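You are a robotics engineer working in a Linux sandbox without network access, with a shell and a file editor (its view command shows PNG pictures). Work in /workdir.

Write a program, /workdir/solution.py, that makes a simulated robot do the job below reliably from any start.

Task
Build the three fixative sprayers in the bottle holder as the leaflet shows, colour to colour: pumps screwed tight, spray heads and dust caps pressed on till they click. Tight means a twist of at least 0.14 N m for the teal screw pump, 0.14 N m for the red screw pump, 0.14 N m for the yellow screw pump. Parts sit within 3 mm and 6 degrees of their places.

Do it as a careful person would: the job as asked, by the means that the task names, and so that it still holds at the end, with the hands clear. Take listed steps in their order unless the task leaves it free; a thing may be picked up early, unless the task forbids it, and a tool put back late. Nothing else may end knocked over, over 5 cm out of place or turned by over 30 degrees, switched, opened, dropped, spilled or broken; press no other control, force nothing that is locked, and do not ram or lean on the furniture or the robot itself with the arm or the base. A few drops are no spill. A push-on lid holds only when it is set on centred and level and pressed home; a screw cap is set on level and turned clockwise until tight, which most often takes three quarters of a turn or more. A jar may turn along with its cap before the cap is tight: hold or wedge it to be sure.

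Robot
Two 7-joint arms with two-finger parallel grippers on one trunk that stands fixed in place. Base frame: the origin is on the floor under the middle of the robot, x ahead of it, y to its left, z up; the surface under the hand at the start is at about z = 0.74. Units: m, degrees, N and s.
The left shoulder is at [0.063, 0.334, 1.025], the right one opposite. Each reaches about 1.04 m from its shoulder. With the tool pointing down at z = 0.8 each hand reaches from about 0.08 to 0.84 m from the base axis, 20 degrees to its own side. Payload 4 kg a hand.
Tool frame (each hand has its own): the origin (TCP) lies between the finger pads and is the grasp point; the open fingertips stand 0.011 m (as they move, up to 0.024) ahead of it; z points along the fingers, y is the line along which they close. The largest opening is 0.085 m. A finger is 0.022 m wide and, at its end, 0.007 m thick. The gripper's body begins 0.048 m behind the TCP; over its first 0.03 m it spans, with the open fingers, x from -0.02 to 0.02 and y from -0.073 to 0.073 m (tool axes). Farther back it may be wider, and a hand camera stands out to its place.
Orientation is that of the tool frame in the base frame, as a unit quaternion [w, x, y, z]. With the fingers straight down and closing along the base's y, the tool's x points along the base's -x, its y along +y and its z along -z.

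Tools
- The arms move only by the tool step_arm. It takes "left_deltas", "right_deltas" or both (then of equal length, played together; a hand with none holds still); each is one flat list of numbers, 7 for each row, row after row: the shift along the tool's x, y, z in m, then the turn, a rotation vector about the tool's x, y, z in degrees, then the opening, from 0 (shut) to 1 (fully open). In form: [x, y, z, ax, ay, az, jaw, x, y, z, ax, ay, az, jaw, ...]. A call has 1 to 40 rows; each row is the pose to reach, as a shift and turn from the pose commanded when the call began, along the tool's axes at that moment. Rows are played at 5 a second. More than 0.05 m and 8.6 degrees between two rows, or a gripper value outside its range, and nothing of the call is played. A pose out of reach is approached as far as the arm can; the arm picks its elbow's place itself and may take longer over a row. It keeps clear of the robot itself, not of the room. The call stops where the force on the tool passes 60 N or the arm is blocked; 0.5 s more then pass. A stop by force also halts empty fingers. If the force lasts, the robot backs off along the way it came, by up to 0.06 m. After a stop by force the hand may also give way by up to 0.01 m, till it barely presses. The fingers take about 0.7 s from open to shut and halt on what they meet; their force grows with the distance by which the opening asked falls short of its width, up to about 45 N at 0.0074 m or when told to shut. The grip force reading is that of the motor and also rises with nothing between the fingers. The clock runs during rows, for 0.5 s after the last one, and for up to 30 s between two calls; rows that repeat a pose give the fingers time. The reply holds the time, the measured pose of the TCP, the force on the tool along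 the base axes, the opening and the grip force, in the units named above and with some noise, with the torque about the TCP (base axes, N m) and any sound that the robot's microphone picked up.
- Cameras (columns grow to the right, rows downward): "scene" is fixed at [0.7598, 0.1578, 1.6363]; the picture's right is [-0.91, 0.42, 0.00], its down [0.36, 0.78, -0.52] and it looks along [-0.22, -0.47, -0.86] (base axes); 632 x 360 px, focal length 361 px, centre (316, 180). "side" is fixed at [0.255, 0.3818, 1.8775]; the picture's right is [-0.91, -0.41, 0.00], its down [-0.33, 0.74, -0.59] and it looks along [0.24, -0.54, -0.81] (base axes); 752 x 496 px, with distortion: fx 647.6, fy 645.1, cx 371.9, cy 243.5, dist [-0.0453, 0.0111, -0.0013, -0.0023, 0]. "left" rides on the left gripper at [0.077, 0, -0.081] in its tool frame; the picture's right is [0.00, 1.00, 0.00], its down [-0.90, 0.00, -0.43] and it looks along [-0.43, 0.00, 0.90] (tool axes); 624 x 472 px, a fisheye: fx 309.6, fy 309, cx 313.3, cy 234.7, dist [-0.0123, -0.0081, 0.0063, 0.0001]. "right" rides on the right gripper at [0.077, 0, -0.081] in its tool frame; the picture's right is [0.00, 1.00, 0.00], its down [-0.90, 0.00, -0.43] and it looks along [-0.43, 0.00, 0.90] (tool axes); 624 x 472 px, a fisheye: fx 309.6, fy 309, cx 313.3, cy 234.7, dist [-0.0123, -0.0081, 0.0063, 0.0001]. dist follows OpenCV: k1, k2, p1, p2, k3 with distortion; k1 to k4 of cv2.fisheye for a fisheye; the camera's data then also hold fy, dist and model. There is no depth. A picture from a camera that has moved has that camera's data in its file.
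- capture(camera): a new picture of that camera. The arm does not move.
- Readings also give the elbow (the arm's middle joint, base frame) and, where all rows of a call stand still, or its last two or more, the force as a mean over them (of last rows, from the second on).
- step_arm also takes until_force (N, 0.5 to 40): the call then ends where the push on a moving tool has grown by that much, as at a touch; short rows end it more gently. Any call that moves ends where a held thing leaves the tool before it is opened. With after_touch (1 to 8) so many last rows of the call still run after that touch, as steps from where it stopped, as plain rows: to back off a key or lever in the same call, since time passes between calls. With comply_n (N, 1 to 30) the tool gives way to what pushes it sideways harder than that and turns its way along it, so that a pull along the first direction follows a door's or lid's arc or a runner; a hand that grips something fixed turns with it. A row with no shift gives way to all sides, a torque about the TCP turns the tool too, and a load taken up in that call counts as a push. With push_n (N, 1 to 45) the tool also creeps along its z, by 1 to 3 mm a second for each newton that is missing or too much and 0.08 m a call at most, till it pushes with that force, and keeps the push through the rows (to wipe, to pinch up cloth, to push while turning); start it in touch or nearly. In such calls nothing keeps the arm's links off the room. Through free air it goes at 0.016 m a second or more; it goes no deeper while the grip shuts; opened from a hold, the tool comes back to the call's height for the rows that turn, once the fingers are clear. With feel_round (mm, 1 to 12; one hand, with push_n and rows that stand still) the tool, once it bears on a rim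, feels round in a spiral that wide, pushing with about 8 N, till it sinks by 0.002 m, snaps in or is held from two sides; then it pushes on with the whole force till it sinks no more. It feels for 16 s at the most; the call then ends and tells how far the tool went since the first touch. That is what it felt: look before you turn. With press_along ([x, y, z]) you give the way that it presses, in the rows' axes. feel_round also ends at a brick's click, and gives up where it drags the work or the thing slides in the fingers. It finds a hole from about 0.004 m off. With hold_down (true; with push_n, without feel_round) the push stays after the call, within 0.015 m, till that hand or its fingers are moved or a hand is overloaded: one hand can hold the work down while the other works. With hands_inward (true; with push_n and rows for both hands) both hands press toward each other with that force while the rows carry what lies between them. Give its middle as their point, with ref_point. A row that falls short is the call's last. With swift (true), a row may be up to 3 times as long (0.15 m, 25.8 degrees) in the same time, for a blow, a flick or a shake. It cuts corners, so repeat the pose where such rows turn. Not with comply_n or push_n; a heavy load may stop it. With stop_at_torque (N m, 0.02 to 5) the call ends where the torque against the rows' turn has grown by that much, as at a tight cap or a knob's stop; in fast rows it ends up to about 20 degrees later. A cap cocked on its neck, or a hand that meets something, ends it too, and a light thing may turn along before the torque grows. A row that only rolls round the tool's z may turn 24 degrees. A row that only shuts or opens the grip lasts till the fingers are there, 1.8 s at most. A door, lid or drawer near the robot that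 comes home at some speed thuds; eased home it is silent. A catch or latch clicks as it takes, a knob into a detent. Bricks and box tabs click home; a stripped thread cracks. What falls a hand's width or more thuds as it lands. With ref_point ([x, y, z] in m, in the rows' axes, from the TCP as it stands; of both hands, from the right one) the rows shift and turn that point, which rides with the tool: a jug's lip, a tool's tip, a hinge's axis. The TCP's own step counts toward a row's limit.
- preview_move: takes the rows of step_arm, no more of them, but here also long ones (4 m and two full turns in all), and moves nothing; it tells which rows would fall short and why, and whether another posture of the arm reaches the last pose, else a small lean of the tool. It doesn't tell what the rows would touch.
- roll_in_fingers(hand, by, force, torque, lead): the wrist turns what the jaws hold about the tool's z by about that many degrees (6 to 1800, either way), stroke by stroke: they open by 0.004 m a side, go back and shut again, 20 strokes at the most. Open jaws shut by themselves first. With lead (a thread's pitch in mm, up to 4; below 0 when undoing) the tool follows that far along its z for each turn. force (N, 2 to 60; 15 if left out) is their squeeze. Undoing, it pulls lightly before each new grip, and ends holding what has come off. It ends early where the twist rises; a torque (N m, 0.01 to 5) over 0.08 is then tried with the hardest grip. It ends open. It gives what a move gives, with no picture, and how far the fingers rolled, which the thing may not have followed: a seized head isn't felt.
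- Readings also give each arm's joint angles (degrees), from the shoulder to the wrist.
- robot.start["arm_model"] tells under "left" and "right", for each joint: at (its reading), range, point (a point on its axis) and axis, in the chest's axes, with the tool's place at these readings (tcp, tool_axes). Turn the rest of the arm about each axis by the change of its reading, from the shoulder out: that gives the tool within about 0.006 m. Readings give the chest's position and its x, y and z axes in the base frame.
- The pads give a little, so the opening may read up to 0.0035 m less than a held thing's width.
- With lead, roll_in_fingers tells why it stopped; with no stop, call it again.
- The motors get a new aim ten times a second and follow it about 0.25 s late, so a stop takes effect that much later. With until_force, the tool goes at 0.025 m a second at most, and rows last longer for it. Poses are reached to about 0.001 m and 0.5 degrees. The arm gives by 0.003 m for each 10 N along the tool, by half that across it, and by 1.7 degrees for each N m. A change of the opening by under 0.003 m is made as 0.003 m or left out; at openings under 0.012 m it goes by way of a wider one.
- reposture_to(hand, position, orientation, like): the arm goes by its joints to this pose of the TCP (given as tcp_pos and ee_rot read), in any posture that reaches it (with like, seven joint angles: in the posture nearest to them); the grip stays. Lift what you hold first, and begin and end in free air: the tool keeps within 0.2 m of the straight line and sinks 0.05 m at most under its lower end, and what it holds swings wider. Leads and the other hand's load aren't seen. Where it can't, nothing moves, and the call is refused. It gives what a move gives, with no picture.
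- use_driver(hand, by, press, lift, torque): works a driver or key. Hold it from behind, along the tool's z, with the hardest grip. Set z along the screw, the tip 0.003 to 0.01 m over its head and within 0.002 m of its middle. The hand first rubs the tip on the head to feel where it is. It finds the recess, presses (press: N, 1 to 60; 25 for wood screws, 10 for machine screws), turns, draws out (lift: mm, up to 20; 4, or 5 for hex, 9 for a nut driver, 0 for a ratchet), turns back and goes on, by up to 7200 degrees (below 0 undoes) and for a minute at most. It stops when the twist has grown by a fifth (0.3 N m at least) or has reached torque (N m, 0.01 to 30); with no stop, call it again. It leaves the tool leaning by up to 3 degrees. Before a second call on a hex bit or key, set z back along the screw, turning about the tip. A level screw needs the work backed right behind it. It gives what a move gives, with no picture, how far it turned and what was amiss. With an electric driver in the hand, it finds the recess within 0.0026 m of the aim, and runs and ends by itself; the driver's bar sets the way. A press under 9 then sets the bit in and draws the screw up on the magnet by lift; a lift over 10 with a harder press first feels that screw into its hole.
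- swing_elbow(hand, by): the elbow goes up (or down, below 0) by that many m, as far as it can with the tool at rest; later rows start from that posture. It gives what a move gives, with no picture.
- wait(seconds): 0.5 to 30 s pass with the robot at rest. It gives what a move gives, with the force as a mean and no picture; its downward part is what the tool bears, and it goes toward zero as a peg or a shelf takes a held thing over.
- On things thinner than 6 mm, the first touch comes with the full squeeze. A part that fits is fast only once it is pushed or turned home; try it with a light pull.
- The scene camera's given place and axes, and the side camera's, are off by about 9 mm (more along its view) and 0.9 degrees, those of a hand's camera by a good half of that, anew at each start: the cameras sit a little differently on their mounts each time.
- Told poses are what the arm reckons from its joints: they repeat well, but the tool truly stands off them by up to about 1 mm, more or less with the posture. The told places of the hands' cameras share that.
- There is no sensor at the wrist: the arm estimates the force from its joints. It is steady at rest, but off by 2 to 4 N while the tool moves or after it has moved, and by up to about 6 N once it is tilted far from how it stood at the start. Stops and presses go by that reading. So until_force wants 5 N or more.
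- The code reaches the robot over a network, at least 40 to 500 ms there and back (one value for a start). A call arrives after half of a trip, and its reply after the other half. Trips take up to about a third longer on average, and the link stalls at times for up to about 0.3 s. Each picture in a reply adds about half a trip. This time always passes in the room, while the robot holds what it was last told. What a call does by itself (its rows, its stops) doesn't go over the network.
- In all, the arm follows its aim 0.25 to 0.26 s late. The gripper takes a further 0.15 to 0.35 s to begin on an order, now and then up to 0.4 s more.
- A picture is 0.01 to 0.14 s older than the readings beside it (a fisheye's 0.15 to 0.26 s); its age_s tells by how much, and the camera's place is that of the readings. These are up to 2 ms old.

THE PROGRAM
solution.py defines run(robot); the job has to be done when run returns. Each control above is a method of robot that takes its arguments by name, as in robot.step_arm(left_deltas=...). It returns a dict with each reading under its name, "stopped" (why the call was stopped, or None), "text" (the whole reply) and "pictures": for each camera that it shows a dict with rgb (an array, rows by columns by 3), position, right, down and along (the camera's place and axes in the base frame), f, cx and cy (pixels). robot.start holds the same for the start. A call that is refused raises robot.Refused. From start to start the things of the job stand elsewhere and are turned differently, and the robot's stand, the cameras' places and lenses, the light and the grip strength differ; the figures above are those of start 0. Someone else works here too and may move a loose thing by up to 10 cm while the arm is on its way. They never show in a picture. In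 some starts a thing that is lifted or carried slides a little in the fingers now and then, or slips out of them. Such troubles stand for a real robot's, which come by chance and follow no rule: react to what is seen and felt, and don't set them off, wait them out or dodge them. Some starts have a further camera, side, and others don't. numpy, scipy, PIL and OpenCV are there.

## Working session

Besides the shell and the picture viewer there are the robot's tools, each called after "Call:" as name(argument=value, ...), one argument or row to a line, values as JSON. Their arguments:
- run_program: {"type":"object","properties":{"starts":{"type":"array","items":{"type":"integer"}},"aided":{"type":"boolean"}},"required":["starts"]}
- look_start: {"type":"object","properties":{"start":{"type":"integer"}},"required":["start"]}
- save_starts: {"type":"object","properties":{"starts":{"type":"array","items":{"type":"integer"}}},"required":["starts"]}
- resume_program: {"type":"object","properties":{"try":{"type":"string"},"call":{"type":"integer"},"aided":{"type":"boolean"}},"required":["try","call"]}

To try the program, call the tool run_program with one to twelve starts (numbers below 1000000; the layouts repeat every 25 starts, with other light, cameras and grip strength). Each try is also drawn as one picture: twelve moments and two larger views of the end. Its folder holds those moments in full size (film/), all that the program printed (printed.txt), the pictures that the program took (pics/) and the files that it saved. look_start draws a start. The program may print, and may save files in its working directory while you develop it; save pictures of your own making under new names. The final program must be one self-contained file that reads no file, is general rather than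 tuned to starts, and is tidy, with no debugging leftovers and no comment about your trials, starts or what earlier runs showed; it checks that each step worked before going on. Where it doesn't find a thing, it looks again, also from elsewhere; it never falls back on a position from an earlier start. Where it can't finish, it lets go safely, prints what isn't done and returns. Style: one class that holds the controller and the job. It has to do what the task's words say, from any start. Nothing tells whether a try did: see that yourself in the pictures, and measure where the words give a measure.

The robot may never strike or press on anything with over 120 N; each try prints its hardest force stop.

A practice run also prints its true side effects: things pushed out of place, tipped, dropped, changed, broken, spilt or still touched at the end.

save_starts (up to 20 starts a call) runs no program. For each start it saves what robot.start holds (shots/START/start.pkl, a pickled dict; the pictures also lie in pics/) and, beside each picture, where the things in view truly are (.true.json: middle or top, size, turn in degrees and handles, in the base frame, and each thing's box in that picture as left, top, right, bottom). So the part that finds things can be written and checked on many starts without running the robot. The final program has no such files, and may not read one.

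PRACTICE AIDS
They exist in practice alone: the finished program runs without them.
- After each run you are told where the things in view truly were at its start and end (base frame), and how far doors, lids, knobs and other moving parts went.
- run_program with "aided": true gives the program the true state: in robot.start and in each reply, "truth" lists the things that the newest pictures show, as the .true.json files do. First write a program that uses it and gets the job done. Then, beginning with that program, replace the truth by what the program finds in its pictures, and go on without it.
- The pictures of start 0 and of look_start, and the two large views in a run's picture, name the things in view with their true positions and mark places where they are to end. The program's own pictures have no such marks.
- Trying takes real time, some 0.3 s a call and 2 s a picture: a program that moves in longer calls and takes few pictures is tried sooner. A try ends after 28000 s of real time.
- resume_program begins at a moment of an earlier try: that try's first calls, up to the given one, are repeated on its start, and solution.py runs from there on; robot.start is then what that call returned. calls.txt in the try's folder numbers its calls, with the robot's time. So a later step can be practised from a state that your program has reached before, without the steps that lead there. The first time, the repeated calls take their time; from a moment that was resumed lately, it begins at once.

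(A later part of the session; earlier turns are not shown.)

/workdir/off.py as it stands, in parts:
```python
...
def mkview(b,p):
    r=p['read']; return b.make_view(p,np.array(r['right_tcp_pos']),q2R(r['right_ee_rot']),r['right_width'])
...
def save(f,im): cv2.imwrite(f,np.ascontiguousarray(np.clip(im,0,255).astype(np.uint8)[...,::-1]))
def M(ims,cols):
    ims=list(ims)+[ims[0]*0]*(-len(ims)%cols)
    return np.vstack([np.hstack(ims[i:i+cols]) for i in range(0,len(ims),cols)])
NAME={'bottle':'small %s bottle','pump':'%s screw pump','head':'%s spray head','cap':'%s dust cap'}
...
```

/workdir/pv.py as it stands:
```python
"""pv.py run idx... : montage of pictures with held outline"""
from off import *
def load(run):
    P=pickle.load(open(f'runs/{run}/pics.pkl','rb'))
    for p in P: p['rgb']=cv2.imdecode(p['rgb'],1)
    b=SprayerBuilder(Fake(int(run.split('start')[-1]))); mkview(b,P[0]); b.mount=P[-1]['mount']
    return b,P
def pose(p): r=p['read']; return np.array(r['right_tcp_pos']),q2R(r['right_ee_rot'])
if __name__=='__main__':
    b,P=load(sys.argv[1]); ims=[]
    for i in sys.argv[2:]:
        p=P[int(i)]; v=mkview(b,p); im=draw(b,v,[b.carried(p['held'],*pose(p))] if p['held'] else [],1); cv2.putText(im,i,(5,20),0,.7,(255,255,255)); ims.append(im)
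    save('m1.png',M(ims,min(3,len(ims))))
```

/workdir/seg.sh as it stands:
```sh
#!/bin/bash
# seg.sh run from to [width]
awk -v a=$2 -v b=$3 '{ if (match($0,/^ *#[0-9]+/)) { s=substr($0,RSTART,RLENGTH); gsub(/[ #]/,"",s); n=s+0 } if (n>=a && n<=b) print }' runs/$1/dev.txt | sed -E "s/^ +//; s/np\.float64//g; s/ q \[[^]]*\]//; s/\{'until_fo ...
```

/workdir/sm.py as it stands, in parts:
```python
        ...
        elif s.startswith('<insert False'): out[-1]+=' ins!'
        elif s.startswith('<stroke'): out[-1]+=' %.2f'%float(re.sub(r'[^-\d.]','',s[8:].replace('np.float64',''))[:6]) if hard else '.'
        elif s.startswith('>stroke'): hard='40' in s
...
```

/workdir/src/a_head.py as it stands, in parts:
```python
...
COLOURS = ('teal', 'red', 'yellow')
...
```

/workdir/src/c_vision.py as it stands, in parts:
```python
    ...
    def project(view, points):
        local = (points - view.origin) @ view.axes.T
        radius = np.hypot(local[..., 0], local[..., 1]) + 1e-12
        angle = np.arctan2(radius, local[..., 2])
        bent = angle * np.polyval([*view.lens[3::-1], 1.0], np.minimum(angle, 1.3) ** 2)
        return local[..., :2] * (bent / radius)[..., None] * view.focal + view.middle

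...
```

```bash
cd /workdir && python3 sm.py 022; for s in 5 14 15; do echo == $s; grep -E "YAW|WEDGE|pn4|push_n': 4|NOLAY|SHOTS|crack" runs/022_start$s/dev.txt | sed -E "s/^ +//; s/np\.float64//g; s/.*F (\[[^]]*\]) Tz (\S+).*q \[[^]]*\](.{0,30}).*/\1 \2\3/" | tr '\n' ';' | sed 's/YAW/\nYAW/g; s/SHOTS/\nSHOTS/g; s/, / /g; s/  */ /g'; echo; done
```

```text
022_start5 b0@27:+ | b1@42:+ | b2@57:+ | p2@72: reloc | p2@83:-.... 0.16+ repo
022_start14 b0@27:+ | b1@42:+ | b2@57:+ | p2@72:-.... 0.18+ SLIP#280 take!
022_start15 b0@27:+ | b1@42:+ | b2@57:+ | p2@72:-.... 0.11 0.17+
== 5

YAW [-30.0 -48.0] -18.0 [0.6 -0.375 0.827];
YAW [-32.0 25.0] 57.0 [0.6 -0.375 0.825];
YAW [-179.0 98.0] -83.0 [0.6 -0.375 0.823];
YAW [-88.0 179.0] -93.0 [0.6 -0.376 0.823];[-5.0 3.0 38.2] 0.07 ;[-6.8 2.8 41.5] 0.11 ;[-9.7 3.9 41.2] 0.13 ;[-7.5 6.5 38.5] 0.31 ;[-6.5 7.2 41.0] 0.22 ;[-4.9 6.7 38.9] -0.01 ;
YAW [-11.0 -104.0] -93.0 [0.599 -0.376 0.823];WEDGE 0;[-9.7 -1.4 46.2] 0.17 ;[-10.3 -1.2 46.2] 0.4 ;[-10.4 0.8 43.8] 0.3 ;[-10.0 3.2 43.4] 0.19 ;[-11.0 2.4 43.2] 0.25 ;[-8.4 3.9 45.1] 0.24 ;
YAW [62.0 -31.0] -93.0 [0.599 -0.375 0.823];WEDGE 0.003;[-8.8 0.4 46.7] 0.2 ;[-9.9 1.6 45.8] 0.03 ;[-9.2 4.8 44.3] 0.01 ;[-3.2 0.9 2.6] -0.15 stopped in row 5 (right hand);
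YAW [-110.0 156.0] -94.0 [0.6 -0.375 0.823];WEDGE -0.003;[-1.3 0.1 2.6] -0.1 stopped in row 3 (right hand);
YAW [-129.0 137.0] -94.0 [0.6 -0.376 0.823];WEDGE 0.005;[-1.5 -0.9 3.7] -0.15 stopped in row 3 (right hand);
YAW [-143.0 124.0] -93.0 [0.6 -0.375 0.823];
SHOTS ('head' 0) head0 [ 0.48 -0.12 0.7455] ax [-0.45 0.89 0. ] m 0.00 | err [ 3. 0. -1.5] tilt 90/90;NOLAY ('head' 0) 2;
SHOTS ('cap' 1) cap1 [ 0.555 -0.06 0.7504] ax [-0.96 0.28 0. ] m 0.00 | err [ 1. -4. -1.6] tilt 90/90;NOLAY ('cap' 1) 2;
== 14

YAW [103.0 -39.0] -142.0 [0.6 -0.374 0.827];
YAW [101.0 33.0] -68.0 [0.6 -0.374 0.825];
YAW [-37.0 106.0] 143.0 [0.599 -0.374 0.823];
YAW [38.0 -179.0] 143.0 [0.599 -0.374 0.823];[3.7 -0.5 38.5] 0.28 ;[1.5 0.8 38.9] 0.26 ;[0.3 0.5 40.4] 0.19 ;[0.4 0.3 39.5] 0.21 ;[-0.2 0.6 39.0] 0.16 ;[-0.4 1.0 39.8] 0.17 ;
YAW [112.0 -105.0] 143.0 [0.599 -0.375 0.823];WEDGE 0;[1.2 3.4 45.2] 0.15 ;[2.1 2.7 46.2] 0.19 ;[0.6 4.2 44.7] 0.05 ;[-0.4 3.8 44.5] 0.25 ;[-1.9 3.5 43.8] 0.07 ;[-3.3 6.1 46.4] 0.05 ;
YAW [-174.0 -31.0] 143.0 [0.601 -0.374 0.823];WEDGE 0.003;[-1.1 2.2 2.0] 0.0 stopped in row 3 (right hand);
YAW [179.0 -38.0] 143.0 [0.6 -0.375 0.823];WEDGE -0.003;[1.2 2.9 3.9] 0.0 stopped in row 2 (right hand);
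YAW [177.0 -40.0] 143.0 [0.6 -0.375 0.823];WEDGE 0.005;[-0.1 1.8 4.1] 0.12 stopped in row 4 (right hand);
YAW [153.0 -64.0] 143.0 [0.6 -0.375 0.823];
SHOTS ('head' 0) head0 [ 0.435 -0.12 0.7457] ax [-0.49 0.87 0. ] m 0.00 | err [ 9. 2. -1.3] tilt 90/90;NOLAY ('head' 0) 2;
== 15

YAW [-180.0 -48.0] 132.0 [0.599 -0.425 0.827];
YAW [177.0 24.0] -153.0 [0.598 -0.425 0.825];
YAW [41.0 97.0] 56.0 [0.599 -0.425 0.823];
YAW [115.0 171.0] 56.0 [0.599 -0.426 0.823];[1.0 1.3 39.2] 0.22 ;[1.0 3.1 40.5] 0.17 ;[-1.4 0.4 41.3] 0.15 ;[-1.3 2.8 39.8] 0.13 ;[-3.9 2.9 40.4] 0.09 ;[-3.3 3.3 40.8] 0.09 ;
YAW [-168.0 -112.0] 56.0 [0.599 -0.425 0.823];[1.5 -2.7 39.0] 0.19 ;[0.1 -0.4 41.5] 0.06 ;[-0.7 0.3 40.0] 0.21 ;[-1.2 1.7 38.4] 0.1 ;[-0.1 1.2 40.1] 0.21 ;[-1.6 1.5 41.0] 0.18 ;
YAW [-93.0 -38.0] 55.0 [0.599 -0.425 0.823];WEDGE 0;[1.7 0.1 5.0] 0.01 stopped in row 3 (right hand);
YAW [-113.0 -57.0] 56.0 [0.6 -0.426 0.823];WEDGE 0.003;[0.6 1.4 3.2] -0.07 stopped in row 3 (right hand);
YAW [-128.0 -72.0] 56.0 [0.6 -0.425 0.823];WEDGE -0.003;[0.8 1.0 2.7] -0.11 stopped in row 4 (right hand);
YAW [-150.0 -94.0] 56.0 [0.6 -0.426 0.823];WEDGE 0.005;[-1.1 1.1 3.6] -0.1 stopped in row 3 (right hand);
YAW [-161.0 -105.0] 56.0 [0.6 -0.425 0.823];
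SHOTS ('head' 0) head0 [ 0.495 -0.15 0.7463] ax [-0.38 0.92 0. ] m 0.00 | err [ 1. -0. -0.7] tilt 90/90;NOLAY ('head' 0) 2;NOLAY ('cap' 1) 1;
```

```bash
cd /workdir && ./seg.sh 022_start14 272 281 | cut -c1-200; cat > tly.py <<'EOF'
from pv import *
import re
ims=[]
for run in ('022_start5','022_start14','022_start15'):
    b,P=load(run); T=open(f'runs/{run}/dev.txt').read()
    for m in re.finditer(r"SHOTS \('(\w+)', (\d)\).*((?:\n\s*#.*)*)",T):
        row=[]
        for i in list(map(int,re.findall(r'PIC (\d+)',m.group(3))))[:9]:
            v=mkview(b,P[i]); th=[t for t in P[i]['truth'] if t['name']==NAME[m.group(1)]%COLOURS[int(m.group(2))]][0]
            c=(b.project(v,np.array(th['centre'])-[0,0,.001])).astype(int)
            im=cv2.resize(np.pad(P[i]['rgb'],((50,50),(50,50),(0,0)))[c[1]+10:c[1]+90,c[0]+10:c[0]+90],None,fx=2.2,fy=2.2,interpolation=cv2.INTER_CUBIC); row.append(im)
        ims+=row+[row[0]*0]*(9-len(row))
save('m1.png',M(ims,9))
EOF
python3 tly.py
```

```text
#272 PIC 45
>confirm head0 [ 0.435 -0.12 0.7457] ax [-0.49 0.87 0. ] m 0.00 | err [ 9. 2. -1.3] tilt 90/90 .
<confirm head0 [ 0.4251 -0.1223 0.7457] ax [-0.48 0.88 0.01] m 1.00 | err [-0.9 -0.3 -1.3] tilt 90/90 
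NOLAY ('head' 0) 2
>take
#273 step 29 564.0 [0.4621 -0.3129 0.9394] F [0.0 0.5 0.0] Tz 0.05 w 0.0425 
#274 step 24 569.5 [0.5005 -0.4614 0.8163] F [0.2 1.2 -0.5] Tz -0.1 w 0.0425 
#275 PIC 46
>confirm cap1 [ 0.5004 -0.5128 0.7528] ax [0. 0. 1.] m 0.95 | err [-1.6 0.2 -1.2] tilt 0/0 .
<confirm cap1 [ 0.5 -0.5128 0.7527] ax [0. 0. 1.] m 0.99 | err [-2. 0.2 -1.3] tilt 0/0 
#276 step 12 uf8 572.9 [0.4996 -0.4982 0.779] F [-0.7 1.0 0.1] Tz -0.02 w 0.0425 
#277 step 3 uf8 574.2 [0.5011 -0.5038 0.7741] F [-1.0 1.6 -0.2] Tz 0.05 w 0.0425 
#278 step 4 576.3 [0.501 -0.5035 0.7742] F [-0.5 2.3 -0.8] Tz -0.06 w 0.0247 
#279 step 4 577.8 [0.5011 -0.5032 0.7802] F [-0.3 1.9 0.2] Tz -0.06 w 0.0247 
#280 step 8 579.9 [0.5005 -0.5041 0.86] F [-0.9 1.7 -0.7] Tz 0.07 w 0.0163 stopped in row 8 (right hand): the held thing left the tool; the commanded 
<take False 
#281 step 19 585.0 [0.4804 -0.3303 1.0552] F [0.3 2.1 -0.6] Tz -0.09 w 0.0847 
```

View /workdir/m1.png

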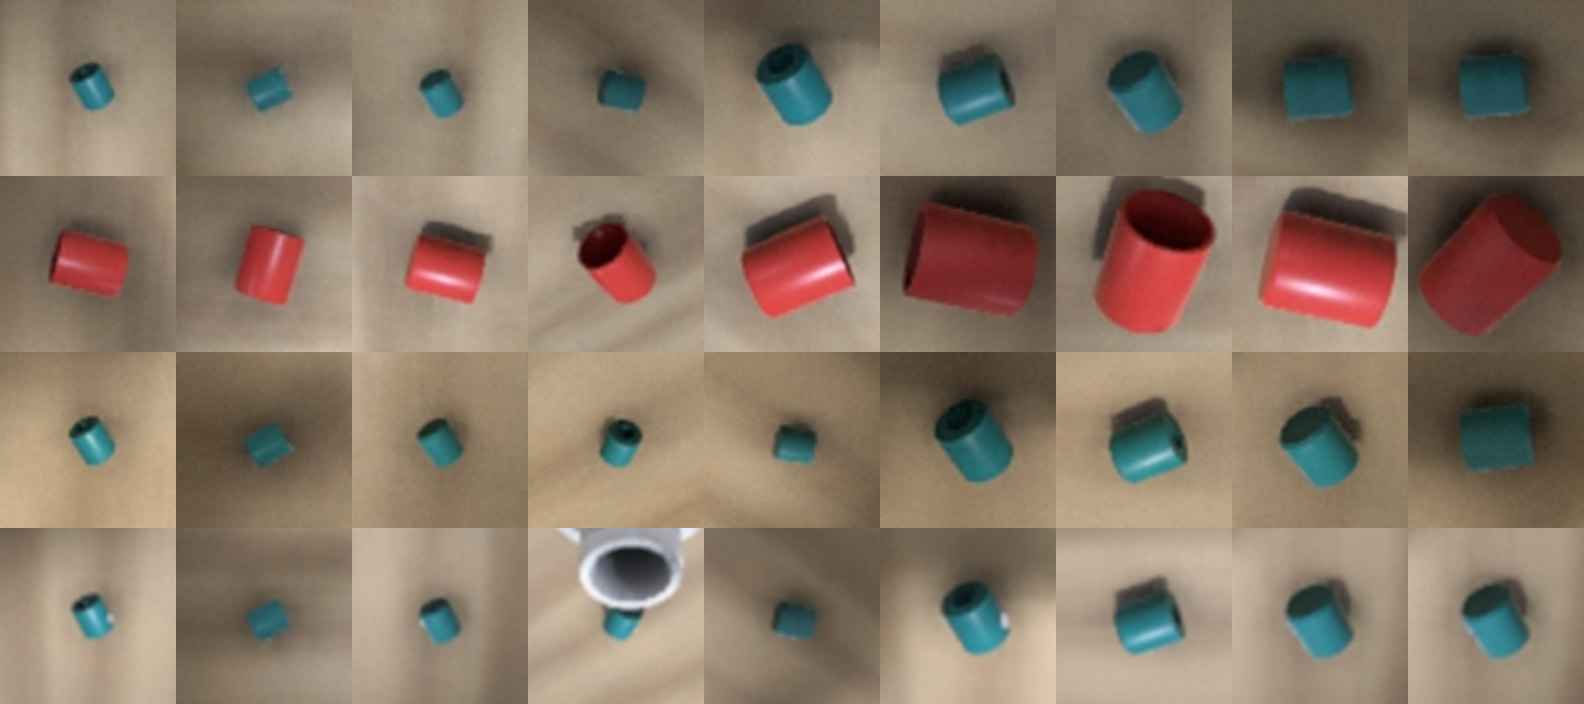

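```bash
cd /workdir && wc -l src/*.py && cat src/a_head.py src/b_init.py src/e_move.py
```

```text
  110 src/a_head.py
   51 src/b_init.py
  346 src/c_vision.py
  126 src/d_find.py
  201 src/e_move.py
  141 src/f_plan.py
  367 src/g_job.py
    4 src/z_run.py
 1346 total
"""Builds the three fixative sprayers in the bottle holder, colour to colour.

The right arm does the work. Its camera is calibrated on the holder, and every thing is found by
fitting a model of its outline to that camera's pictures. Lengths are in m, angles in degrees.
"""
from copy import copy
from itertools import permutations
from types import SimpleNamespace

import cv2
import numpy as np
from scipy import ndimage
from scipy.spatial.transform import Rotation

UP = np.array([0.0, 0.0, 1.0])
DOWN = np.diag([-1.0, 1.0, -1.0])
FULL_OPENING = 0.085
CAMERA_IN_TOOL, CAMERA_AIM = np.array([0.077, 0.0, -0.081]), np.array([-0.43, 0.0, 0.903])
NOMINAL_TABLE = 0.74

# Channels of the evidence that is drawn from a picture. OWN stands for a part's own colour,
# PALE for white plastic that may look brighter or darker than what lies behind it.
COLOURS = ('teal', 'red', 'yellow')
WHITE, DARK, WOOD, OWN, PALE = 3, 4, 5, -1, -2

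# Parts are stacks of cylinders (from, to, radius, surface), measured along the axis from the
# middle of the coloured piece. The axis points up in the finished sprayer.
PROFILES = {
    'bottle': ((-0.0555, -0.0255, 0.0197, WHITE), (-0.0255, 0.0255, 0.0197, OWN), (0.0255, 0.0295, 0.0197, WHITE),
               (0.0295, 0.0335, 0.018, WHITE), (0.0335, 0.0375, 0.0148, WHITE), (0.0375, 0.0565, 0.0098, WHITE)),
    'pump': ((-0.0868, -0.024, 0.0019, WHITE), (-0.024, -0.0078, 0.004, WHITE), (-0.0078, 0.0078, 0.0145, OWN),
             (0.0078, 0.015, 0.0094, OWN), (0.015, 0.0247, 0.002, WHITE)),
    'head': ((-0.0078, 0.0078, 0.0072, OWN),),
    'cap': ((-0.0142, 0.0142, 0.0121, OWN),),
}
ORDER = tuple(PROFILES)
MOUTH_RADIUS = 0.0073
LEAST_MATCH = {'bottle': 0.35, 'pump': 0.4, 'head': 0.5, 'cap': 0.5}

# Per part: its height over the holder's top when it is home, how much higher it is at the first
# touch, and how high over its home it waits before it is lowered.
SEAT = {'bottle': 0.0335, 'pump': 0.084, 'head': 0.11, 'cap': 0.108}
TOUCH = {'bottle': 0.0, 'pump': 0.006, 'head': 0.006, 'cap': 0.001}
HOVER = {'bottle': 0.05, 'pump': 0.115, 'head': 0.04, 'cap': 0.05}

# Per part: where it may be taken, as (point on its axis, width there, depth behind the fingertips).
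# It goes into the sprayer only by the first of these, and only with one of the listed angles between
# the hand and its axis; the others serve to get it out of a tight corner.
HOLDS = {
    'bottle': ((0.018, 0.0394, 0.012), (0.053, 0.0196, 0.006), (-0.03, 0.0394, 0.008)),
    'pump': ((0.0, 0.029, 0.0065), (0.0, 0.029, 0.0035), (-0.027, 0.008, 0.005), (-0.042, 0.004, 0.005),
             (-0.06, 0.004, 0.005), (-0.08, 0.004, 0.005), (0.029, 0.004, 0.004)),
    'head': ((0.0, 0.0144, 0.005),),
    'cap': ((0.003, 0.0242, 0.005),),
}
FITTING_TILTS = {'bottle': (0, 15, 30, 45, 55), 'pump': (45, 55, 65, 70), 'head': (0, 8, 15), 'cap': (0, 8, 15)}
TILTS = (0, 15, 30, 45, 55, 65, 80, 90, 100, 115, 125, 135, 150, 165, 180)

# How far a held part may be off: shifts along and turns about the tool's axes.
SLIDES = {'bottle': (0.003, 0.001, 0.005, 0.5, 8, 0.5), 'pump': (0.002, 0.001, 0.0003, 0.3, 0.1, 0.3),
          'head': (0.002, 0.0015, 0.0001, 0.1, 0.1, 0.1), 'cap': (0.002, 0.0015, 0.0001, 0.1, 0.1, 0.1)}

# Pumps are turned by the step above their collar, with the fingertips standing on the collar.
COLLAR_TOP, STEP_WIDTH, STROKE = 0.0078, 0.019, 288
TIGHT, MOST_TWIST = 0.14, 0.55

# Places (x, y) and turns (yaw, tilt) from which the whole table is seen.
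SURVEY = ((0.58, -0.6, 90, 0), (0.58, -0.35, 90, 0), (0.58, -0.1, 90, 0), (0.6, -0.05, 180, -15), (0.6, -0.33, 180, 0),
          (0.6, -0.6, 180, -15), (0.58, -0.55, 270, 0), (0.58, -0.28, 270, 0), (0.56, -0.02, 270, 0))

# The holder's origin is the middle of its top face, the stand's that of its rail,
# the leaflet's the middle of its lower edge.
HOLDER_HEIGHT, SOCKET_DEPTH, SOCKET_PITCH, SOCKET_RADIUS = 0.03, 0.022, 0.085, 0.0225
LABEL_OFFSET, LABEL_HALF = -0.032, (0.006, 0.03)
STAND_HEIGHT, RAIL_HALF = 0.092, (0.085, 0.022)
LEAFLET_HALF_WIDTH, LEAFLET_LEAN = 0.21, 30


def unit(vector):
    vector = np.asarray(vector, float)
    return vector / (np.linalg.norm(vector, axis=-1, keepdims=True) + 1e-12)


def about(axis, degrees):
    """Rotation matrices about a coordinate axis (0, 1, 2), for one angle or an array of them."""
    angle = np.radians(np.asarray(degrees, float))
    matrix = np.zeros(angle.shape + (3, 3))
    i, j = (axis + 1) % 3, (axis + 2) % 3
    matrix[..., axis, axis] = 1
    matrix[..., i, i] = matrix[..., j, j] = np.cos(angle)
    matrix[..., j, i] = np.sin(angle)
    matrix[..., i, j] = -np.sin(angle)
    return matrix


def angle_between(a, b):
    return np.degrees(np.arccos(np.clip(np.sum(unit(a) * unit(b), axis=-1), -1, 1)))


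def frame_along(axis):
    """A right-handed frame (columns) with the given third axis; the first is level if it can be."""
    first = unit(np.cross(UP if abs(axis[2]) < 0.9 else [0.0, 1.0, 0.0], axis))
    return np.column_stack([first, np.cross(axis, first), axis])


def ramp(value, low, high):
    return np.clip((value - low) / (high - low), 0, 1)


class SprayerBuilder:
    """Controller and job: looks, plans, moves, and checks each step."""

    def __init__(self, robot):
        self.robot = robot
        self.state = robot.start
        self.mount = np.zeros(6)
        self.table = NOMINAL_TABLE
        self.table_tint = None
        self.cell = 0.003
        self.grid = np.dstack(np.mgrid[0.24:1.05:self.cell, -0.93:0.24:self.cell])
        self.holder = self.stand = self.leaflet = None
        self.parts = {}
        self.clutter = []
        self.region = None
        self.sprayers = {}
        self.done = set()
        self.held = None
        self.lost_at = {}
        self.refuted = []
        self.misses = []
        self.strain = None
        self.clicked = False
        self.opening = FULL_OPENING
        model = robot.start['arm_model']['right']
        points = np.array(model['point'])
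        self.shoulder = np.array(robot.start['chest position']) + [*points[0, :2], points[1, 2]]
        self.links = np.linalg.norm(np.diff([*points[[1, 3, 5]], model['tcp']], axis=0), axis=1)
        self.joint_ranges = np.array(model['range'])

    @staticmethod
    def finger_reach(width):
        """How far the fingertips stand ahead of the TCP at an opening."""
        return np.sqrt(0.0571 ** 2 - (0.0376 - (FULL_OPENING - width) / 2) ** 2) - 0.032

    def hand_spheres(self, width):
        """Spheres that fill the hand and wrist at an opening: centres in the tool frame, and radii."""
        tip, pad = self.finger_reach(width), width / 2
        corner, knuckle = np.array([pad + 0.024, tip - 0.053]), np.array([0.056 + 0.12 * width, tip - 0.094])
        finger = [(0.011, pad + y, tip - z, 0.0) for y, z in ((0, 0), (0.007, 0), (0.0135, 0.007), (0, 0.01))]
        finger += [(0.0, pad + 0.0035, tip - 0.0035, 0.0035)]
        finger += [(0.005, pad + 0.007, tip - z, 0.007) for z in (0.01, 0.02, 0.03, 0.04)]
        finger += [(0.011, pad + 0.009, tip - 0.048, 0.009), (0.011, pad / 2 + 0.008, tip - 0.068, 0.009)]
        finger += [(0.005, *(corner + share * (knuckle - corner)), 0.011) for share in (0, 0.33, 0.67, 1)]
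        spheres = [(sx * x, sy * y, z, r) for x, y, z, r in finger for sx in (1, -1) for sy in (1, -1)]
        spheres += [(0, y, z, 0.02) for y, z in ((-0.008, -0.068), (0.008, -0.068), (-0.024, -0.085), (0.024, -0.085))]
        spheres += [(*(0.028 * out[:2]), -0.112, 0.012) for out in about(2, np.arange(0, 360, 45))[:, :, 0]]
        spheres += [(0, 0, -z, 0.041) for z in np.arange(0.14, 0.29, 0.025)] + [(0, 0, -0.31, 0.06)]
        spheres += [(-0.04, 0, -0.104, 0.029), (0.083, 0, -0.1, 0.022), (0.055, 0, -0.118, 0.01)]
        spheres += [(0.06, y, -0.155, 0.025) for y in (-0.025, 0, 0.025)]
        spheres = np.unique(np.array(spheres).round(5) + 0.0, axis=0)
        return spheres[:, :3], spheres[:, 3]

    # ------------------------------------------------------------------ moving

    def pose(self, hand='right'):
        w, x, y, z = self.state[hand + '_ee_rot']
        return np.array(self.state[hand + '_tcp_pos']), Rotation.from_quat([x, y, z, w]).as_matrix()

    def width(self):
        return self.state['right_width']

    def push(self):
        """The upward force on the working hand."""
        return self.state['right_wrist_force'][2]

    def twist(self):
        """The torque on the working hand about the vertical."""
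        return self.state['right_torque'][2]

    def step(self, rows, hand='right', **options):
        """Plays rows of shifts and turns; True if nothing stopped them."""
        jaw = np.clip(self.opening / FULL_OPENING, 0, 1)
        rows = np.column_stack([rows, np.full(len(rows), jaw)])
        self.state = self.robot.step_arm(**{hand + '_deltas': rows.ravel().tolist()}, **options)
        self.clicked |= 'snap' in self.state['text']
        return self.state['stopped'] is None

    def grip(self, opening):
        self.opening = opening
        self.step(np.zeros((4, 6)))

    def rows_to(self, places, turns, hand='right'):
        place, turn = self.pose(hand)
        return np.hstack([(places - place) @ turn, Rotation.from_matrix(turn.T @ turns).as_rotvec(degrees=True)])

    def arrived(self, place, turn, shift=0.005, angle=3.0, hand='right'):
        row = self.rows_to(place, turn, hand)
        return np.linalg.norm(row[:3]) < shift and np.linalg.norm(row[3:]) < angle

    def follow(self, places, turns, hand='right', **options):
        """Follows a path; True if the hand got to its end."""
        while len(places):
            rows = self.rows_to(places[:39], turns[:39], hand)
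            jumps = np.linalg.norm(np.diff(rows[:, 3:], axis=0), axis=1) > 8.5
            ends = np.append(jumps | (np.linalg.norm(rows[1:, 3:], axis=1) > 160), True)
            count = ends.argmax() + 1
            if not self.step(rows[[*range(count), count - 1]], hand, **options):
                return False
            if not self.arrived(places[count - 1], turns[count - 1], 0.012, 3.0, hand):
                return False
            places, turns = places[count:], turns[count:]
        return True

    @staticmethod
    def line(start, end, long_way=False, stride=0.035):
        """Poses along a straight line, with the hand's lean and its yaw each changing evenly."""
        leans, yaws = [], []
        for _, turn in (start, end):
            leans.append(unit(np.cross(-UP, turn[:, 2])) * angle_between(-UP, turn[:, 2]))
            level = Rotation.from_rotvec(-leans[-1], degrees=True).as_matrix() @ turn @ DOWN
            yaws.append(np.degrees(np.arctan2(level[1, 0], level[0, 0])))
        lean, yaw, shift = leans[1] - leans[0], (yaws[1] - yaws[0] + 180) % 360 - 180, end[0] - start[0]
        yaw -= long_way * np.copysign(360, yaw)
        count = int(max(np.linalg.norm(shift) / stride, np.hypot(yaw, 1.4 * np.linalg.norm(lean)) / 7)) + 1
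        shares = np.arange(1, count + 1)[:, None] / count
        turns = Rotation.from_rotvec(leans[0] + shares * lean, degrees=True).as_matrix()
        return start[0] + shares * shift, turns @ about(2, yaws[0] + shares[:, 0] * yaw) @ DOWN

    def move(self, place, turn=None, stride=0.02, **options):
        """A short straight move."""
        start = self.pose()
        return self.follow(*self.line(start, (place, start[1] if turn is None else turn), stride=stride), **options)

    def ease_to(self, place, turn, force=8):
        """A slow move that ends at a touch; a halt shortly before the end takes out the arm's error."""
        way = place - self.pose()[0]
        stops = [place - 0.007 * unit(way)] * bool(np.linalg.norm(way) > 0.014) + [place]
        return all(self.move(stop, turn, stride=0.005, until_force=force) for stop in stops)

    def joints(self, places, turns):
        """The working arm's joint angles with the elbow up, and how far they are from a limit or a dead point."""
        upper, fore, hand = self.links
        wrist = places - hand * turns[..., 2] - self.shoulder
        span = np.linalg.norm(wrist, axis=-1)
        bend = np.arccos(np.clip((span ** 2 - upper ** 2 - fore ** 2) / (2 * upper * fore), -1, 1))
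        pitch = np.arccos(wrist[..., 2] / span) - np.arctan2(fore * np.sin(bend), upper + fore * np.cos(bend))
        heading = np.arctan2(wrist[..., 1], wrist[..., 0])
        forearm = about(2, np.degrees(heading)) @ about(1, np.degrees(pitch + bend))
        local = forearm.swapaxes(-1, -2) @ turns @ about(2, 180)
        angles = np.degrees(np.stack([
            heading, pitch, 0 * bend, bend, -np.arctan2(local[..., 1, 2], local[..., 0, 2]),
            np.arccos(np.clip(local[..., 2, 2], -1, 1)), -np.arctan2(local[..., 2, 1], -local[..., 2, 0])], axis=-1))
        slack = np.minimum(angles - self.joint_ranges[:, 0], self.joint_ranges[:, 1] - angles).min(axis=-1)
        return angles, np.minimum(slack, np.minimum(angles[..., 5], angles[..., 3] - 10))

    def clearance(self, places, turns, width, solids, held=None):
        """For each pose, the least gap between the hand, with what it holds, and the solids or the table."""
        centres, radii = self.hand_spheres(width)
        if held:
            centres, radii = (np.concatenate(pair) for pair in zip((centres, radii), self.part_spheres(held)))
        points = places[..., None, :] + centres @ turns.swapaxes(-1, -2)
        over_table = points[..., 2] - self.table + 0.02 * (centres[:, 2] > -0.02)
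        return (np.minimum(self.distance(points, solids), over_table) - radii).min(axis=-1)

    def within_reach(self, place, turn, height):
        """A pose raised to a height, and drawn in as far as the arm's length asks."""
        place = np.array([*place[:2], max(place[2], height)])
        wrist = place - self.links[2] * turn[:, 2] - self.shoulder
        room = np.sqrt(max(0.01, (0.97 * self.links[:2].sum()) ** 2 - wrist[2] ** 2))
        place[:2] -= unit(wrist[:2]) * max(0.0, np.linalg.norm(wrist[:2]) - room)
        return place, turn

    def route(self, goal):
        """The lowest path to a pose that keeps the hand off all things and the joints off their limits."""
        start, solids, width = self.pose(), self.solids(), max(self.width(), self.opening)
        ends = np.array([start[0], goal[0]]), np.array([start[1], goal[1]])
        gap = min(0.02, self.clearance(*ends, width, solids, self.held).min() - 0.002)
        slack = min(5.0, self.joints(*ends)[1].min() - 1)
        heights = [0.0, *(self.table + np.array([0.2, 0.27, 0.34]))]
        routes = [[start, self.within_reach(*start, z), self.within_reach(*goal, z), goal] for z in heights]
        middle = (self.shoulder + [0.48, 0.0, 0.03], about(2, 180) @ DOWN)
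        routes += [[*stops[:2], middle, *stops[2:]] for stops in routes[2:]]
        for stops in routes:
            legs = []
            for leg in zip(stops, stops[1:]):
                for long_way in (False, True):
                    places, turns = self.line(*leg, long_way)
                    angles, slacks = self.joints(np.vstack([leg[0][0], places]), np.array([leg[0][1], *turns]))
                    if (slacks.min() > slack and np.abs(np.diff(angles, axis=0)).max() < 45
                            and self.clearance(places, turns, width, solids, self.held).min() > gap):
                        legs.append((places, turns))
                        break
            if len(legs) == len(stops) - 1:
                return tuple(np.concatenate(column) for column in zip(*legs))
        return None

    def travel(self, place, turn):
        """Goes to a pose in free air; True if the hand got there."""
        if self.arrived(place, turn, 0.002, 1.0):
            return True
        path = self.route((place, turn))
        if path and self.follow(*path) and self.arrived(place, turn):
            return True
        if self.held and not self.still_held():
            return False
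        above = self.within_reach(place, turn, self.table + 0.36)
        self.move(*self.within_reach(*self.pose(), self.table + 0.36))
        x, y, z, w = Rotation.from_matrix(turn).as_quat().tolist()
        try:
            self.state = self.robot.reposture_to(hand='right', position=above[0].tolist(), orientation=[w, x, y, z],
                                                 like=self.joints(*above)[0].tolist())
        except self.robot.Refused:
            return False
        path = self.route((place, turn))
        return bool(path) and self.follow(*path) and self.arrived(place, turn)

    def park_other_arm(self):
        """Swings the left hand out to its own side, clear of the work and of the pictures."""
        place, turn = self.pose('left')
        shoulder = self.shoulder * [1, -1, 1]
        heading = np.degrees(np.arctan2(*(place - shoulder)[1::-1]))
        parked = shoulder + [0.34, 0.03, 0.045], about(2, 5 - heading) @ turn
        if not self.follow(*self.line((place, turn), parked), hand='left'):
            raise RuntimeError('the left arm could not be moved out of the way')

    def roll(self, degrees, per_row=24, **options):
        """Turns the hand about its own axis; clockwise as seen from the wrist."""
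        angles = np.linspace(0, degrees, int(np.ceil(abs(degrees) / per_row)) + 1)[1:]
        return self.step(angles[:, None] * [0, 0, 0, 0, 0, 1], **options)

    def back_away(self, length=0.08):
        """Leaves a place by the roomiest of a few straight ways."""
        (place, turn), solids = self.pose(), self.solids()
        ways = [UP, -turn[:, 2], unit(UP - turn[:, 2])]
        if self.held:
            lengthwise = turn @ self.held.axes[:, 2]
            ways += [unit(sign * lengthwise * [1, 1, 0] + rise * UP) for sign in (1, -1) for rise in (0.4, 1)]
        passed = place + np.linspace(0.1, 1, 10)[:, None] * length * np.array(ways)[:, None]
        hand, load = (self.clearance(passed, turn, self.width(), solids, held) for held in (None, self.held))
        score = 5 * np.minimum(hand.min(axis=1), 0.006) + np.minimum(load, 0.015).mean(axis=1)
        score += 0.002 * np.array(ways)[:, 2] + 0.01 * np.minimum(self.joints(passed, turn)[1].min(axis=1), 3)
        return self.move(passed[score.argmax(), -1], stride=0.012)

    def bear_down(self, force, until_click=False, lowest=-np.inf):
        """Presses straight down in steps, holding the hand on its line while the arm gives."""
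        (start, turn), idle, asked = self.pose(), self.push(), np.zeros(3)
        for _ in range(24):
            place, missing = self.pose()[0], force - (self.push() - idle)
            if missing < 1.5 or place[2] < lowest or (until_click and self.clicked):
                break
            ahead, down = asked - (place - start), min(0.002 if until_click else 0.004, 0.0006 * missing)
            shift = np.array([*(start - place + down * ahead / max(-ahead[2], 0.004))[:2], -down])
            asked += shift
            if not self.step([self.rows_to(place + shift, turn)] * 2):
                break
        self.strain = SimpleNamespace(ahead=asked - (self.pose()[0] - start), idle=idle, force=self.push() - idle)

    def ease_off(self):
        """Takes back the push of `bear_down`, as far as it is still there."""
        (place, turn), strain = self.pose(), self.strain
        if self.push() - strain.idle > max(3.0, 0.4 * strain.force):
            self.step(np.linspace(0, 1, 5)[1:, None] * self.rows_to(place - strain.ahead, turn))
```

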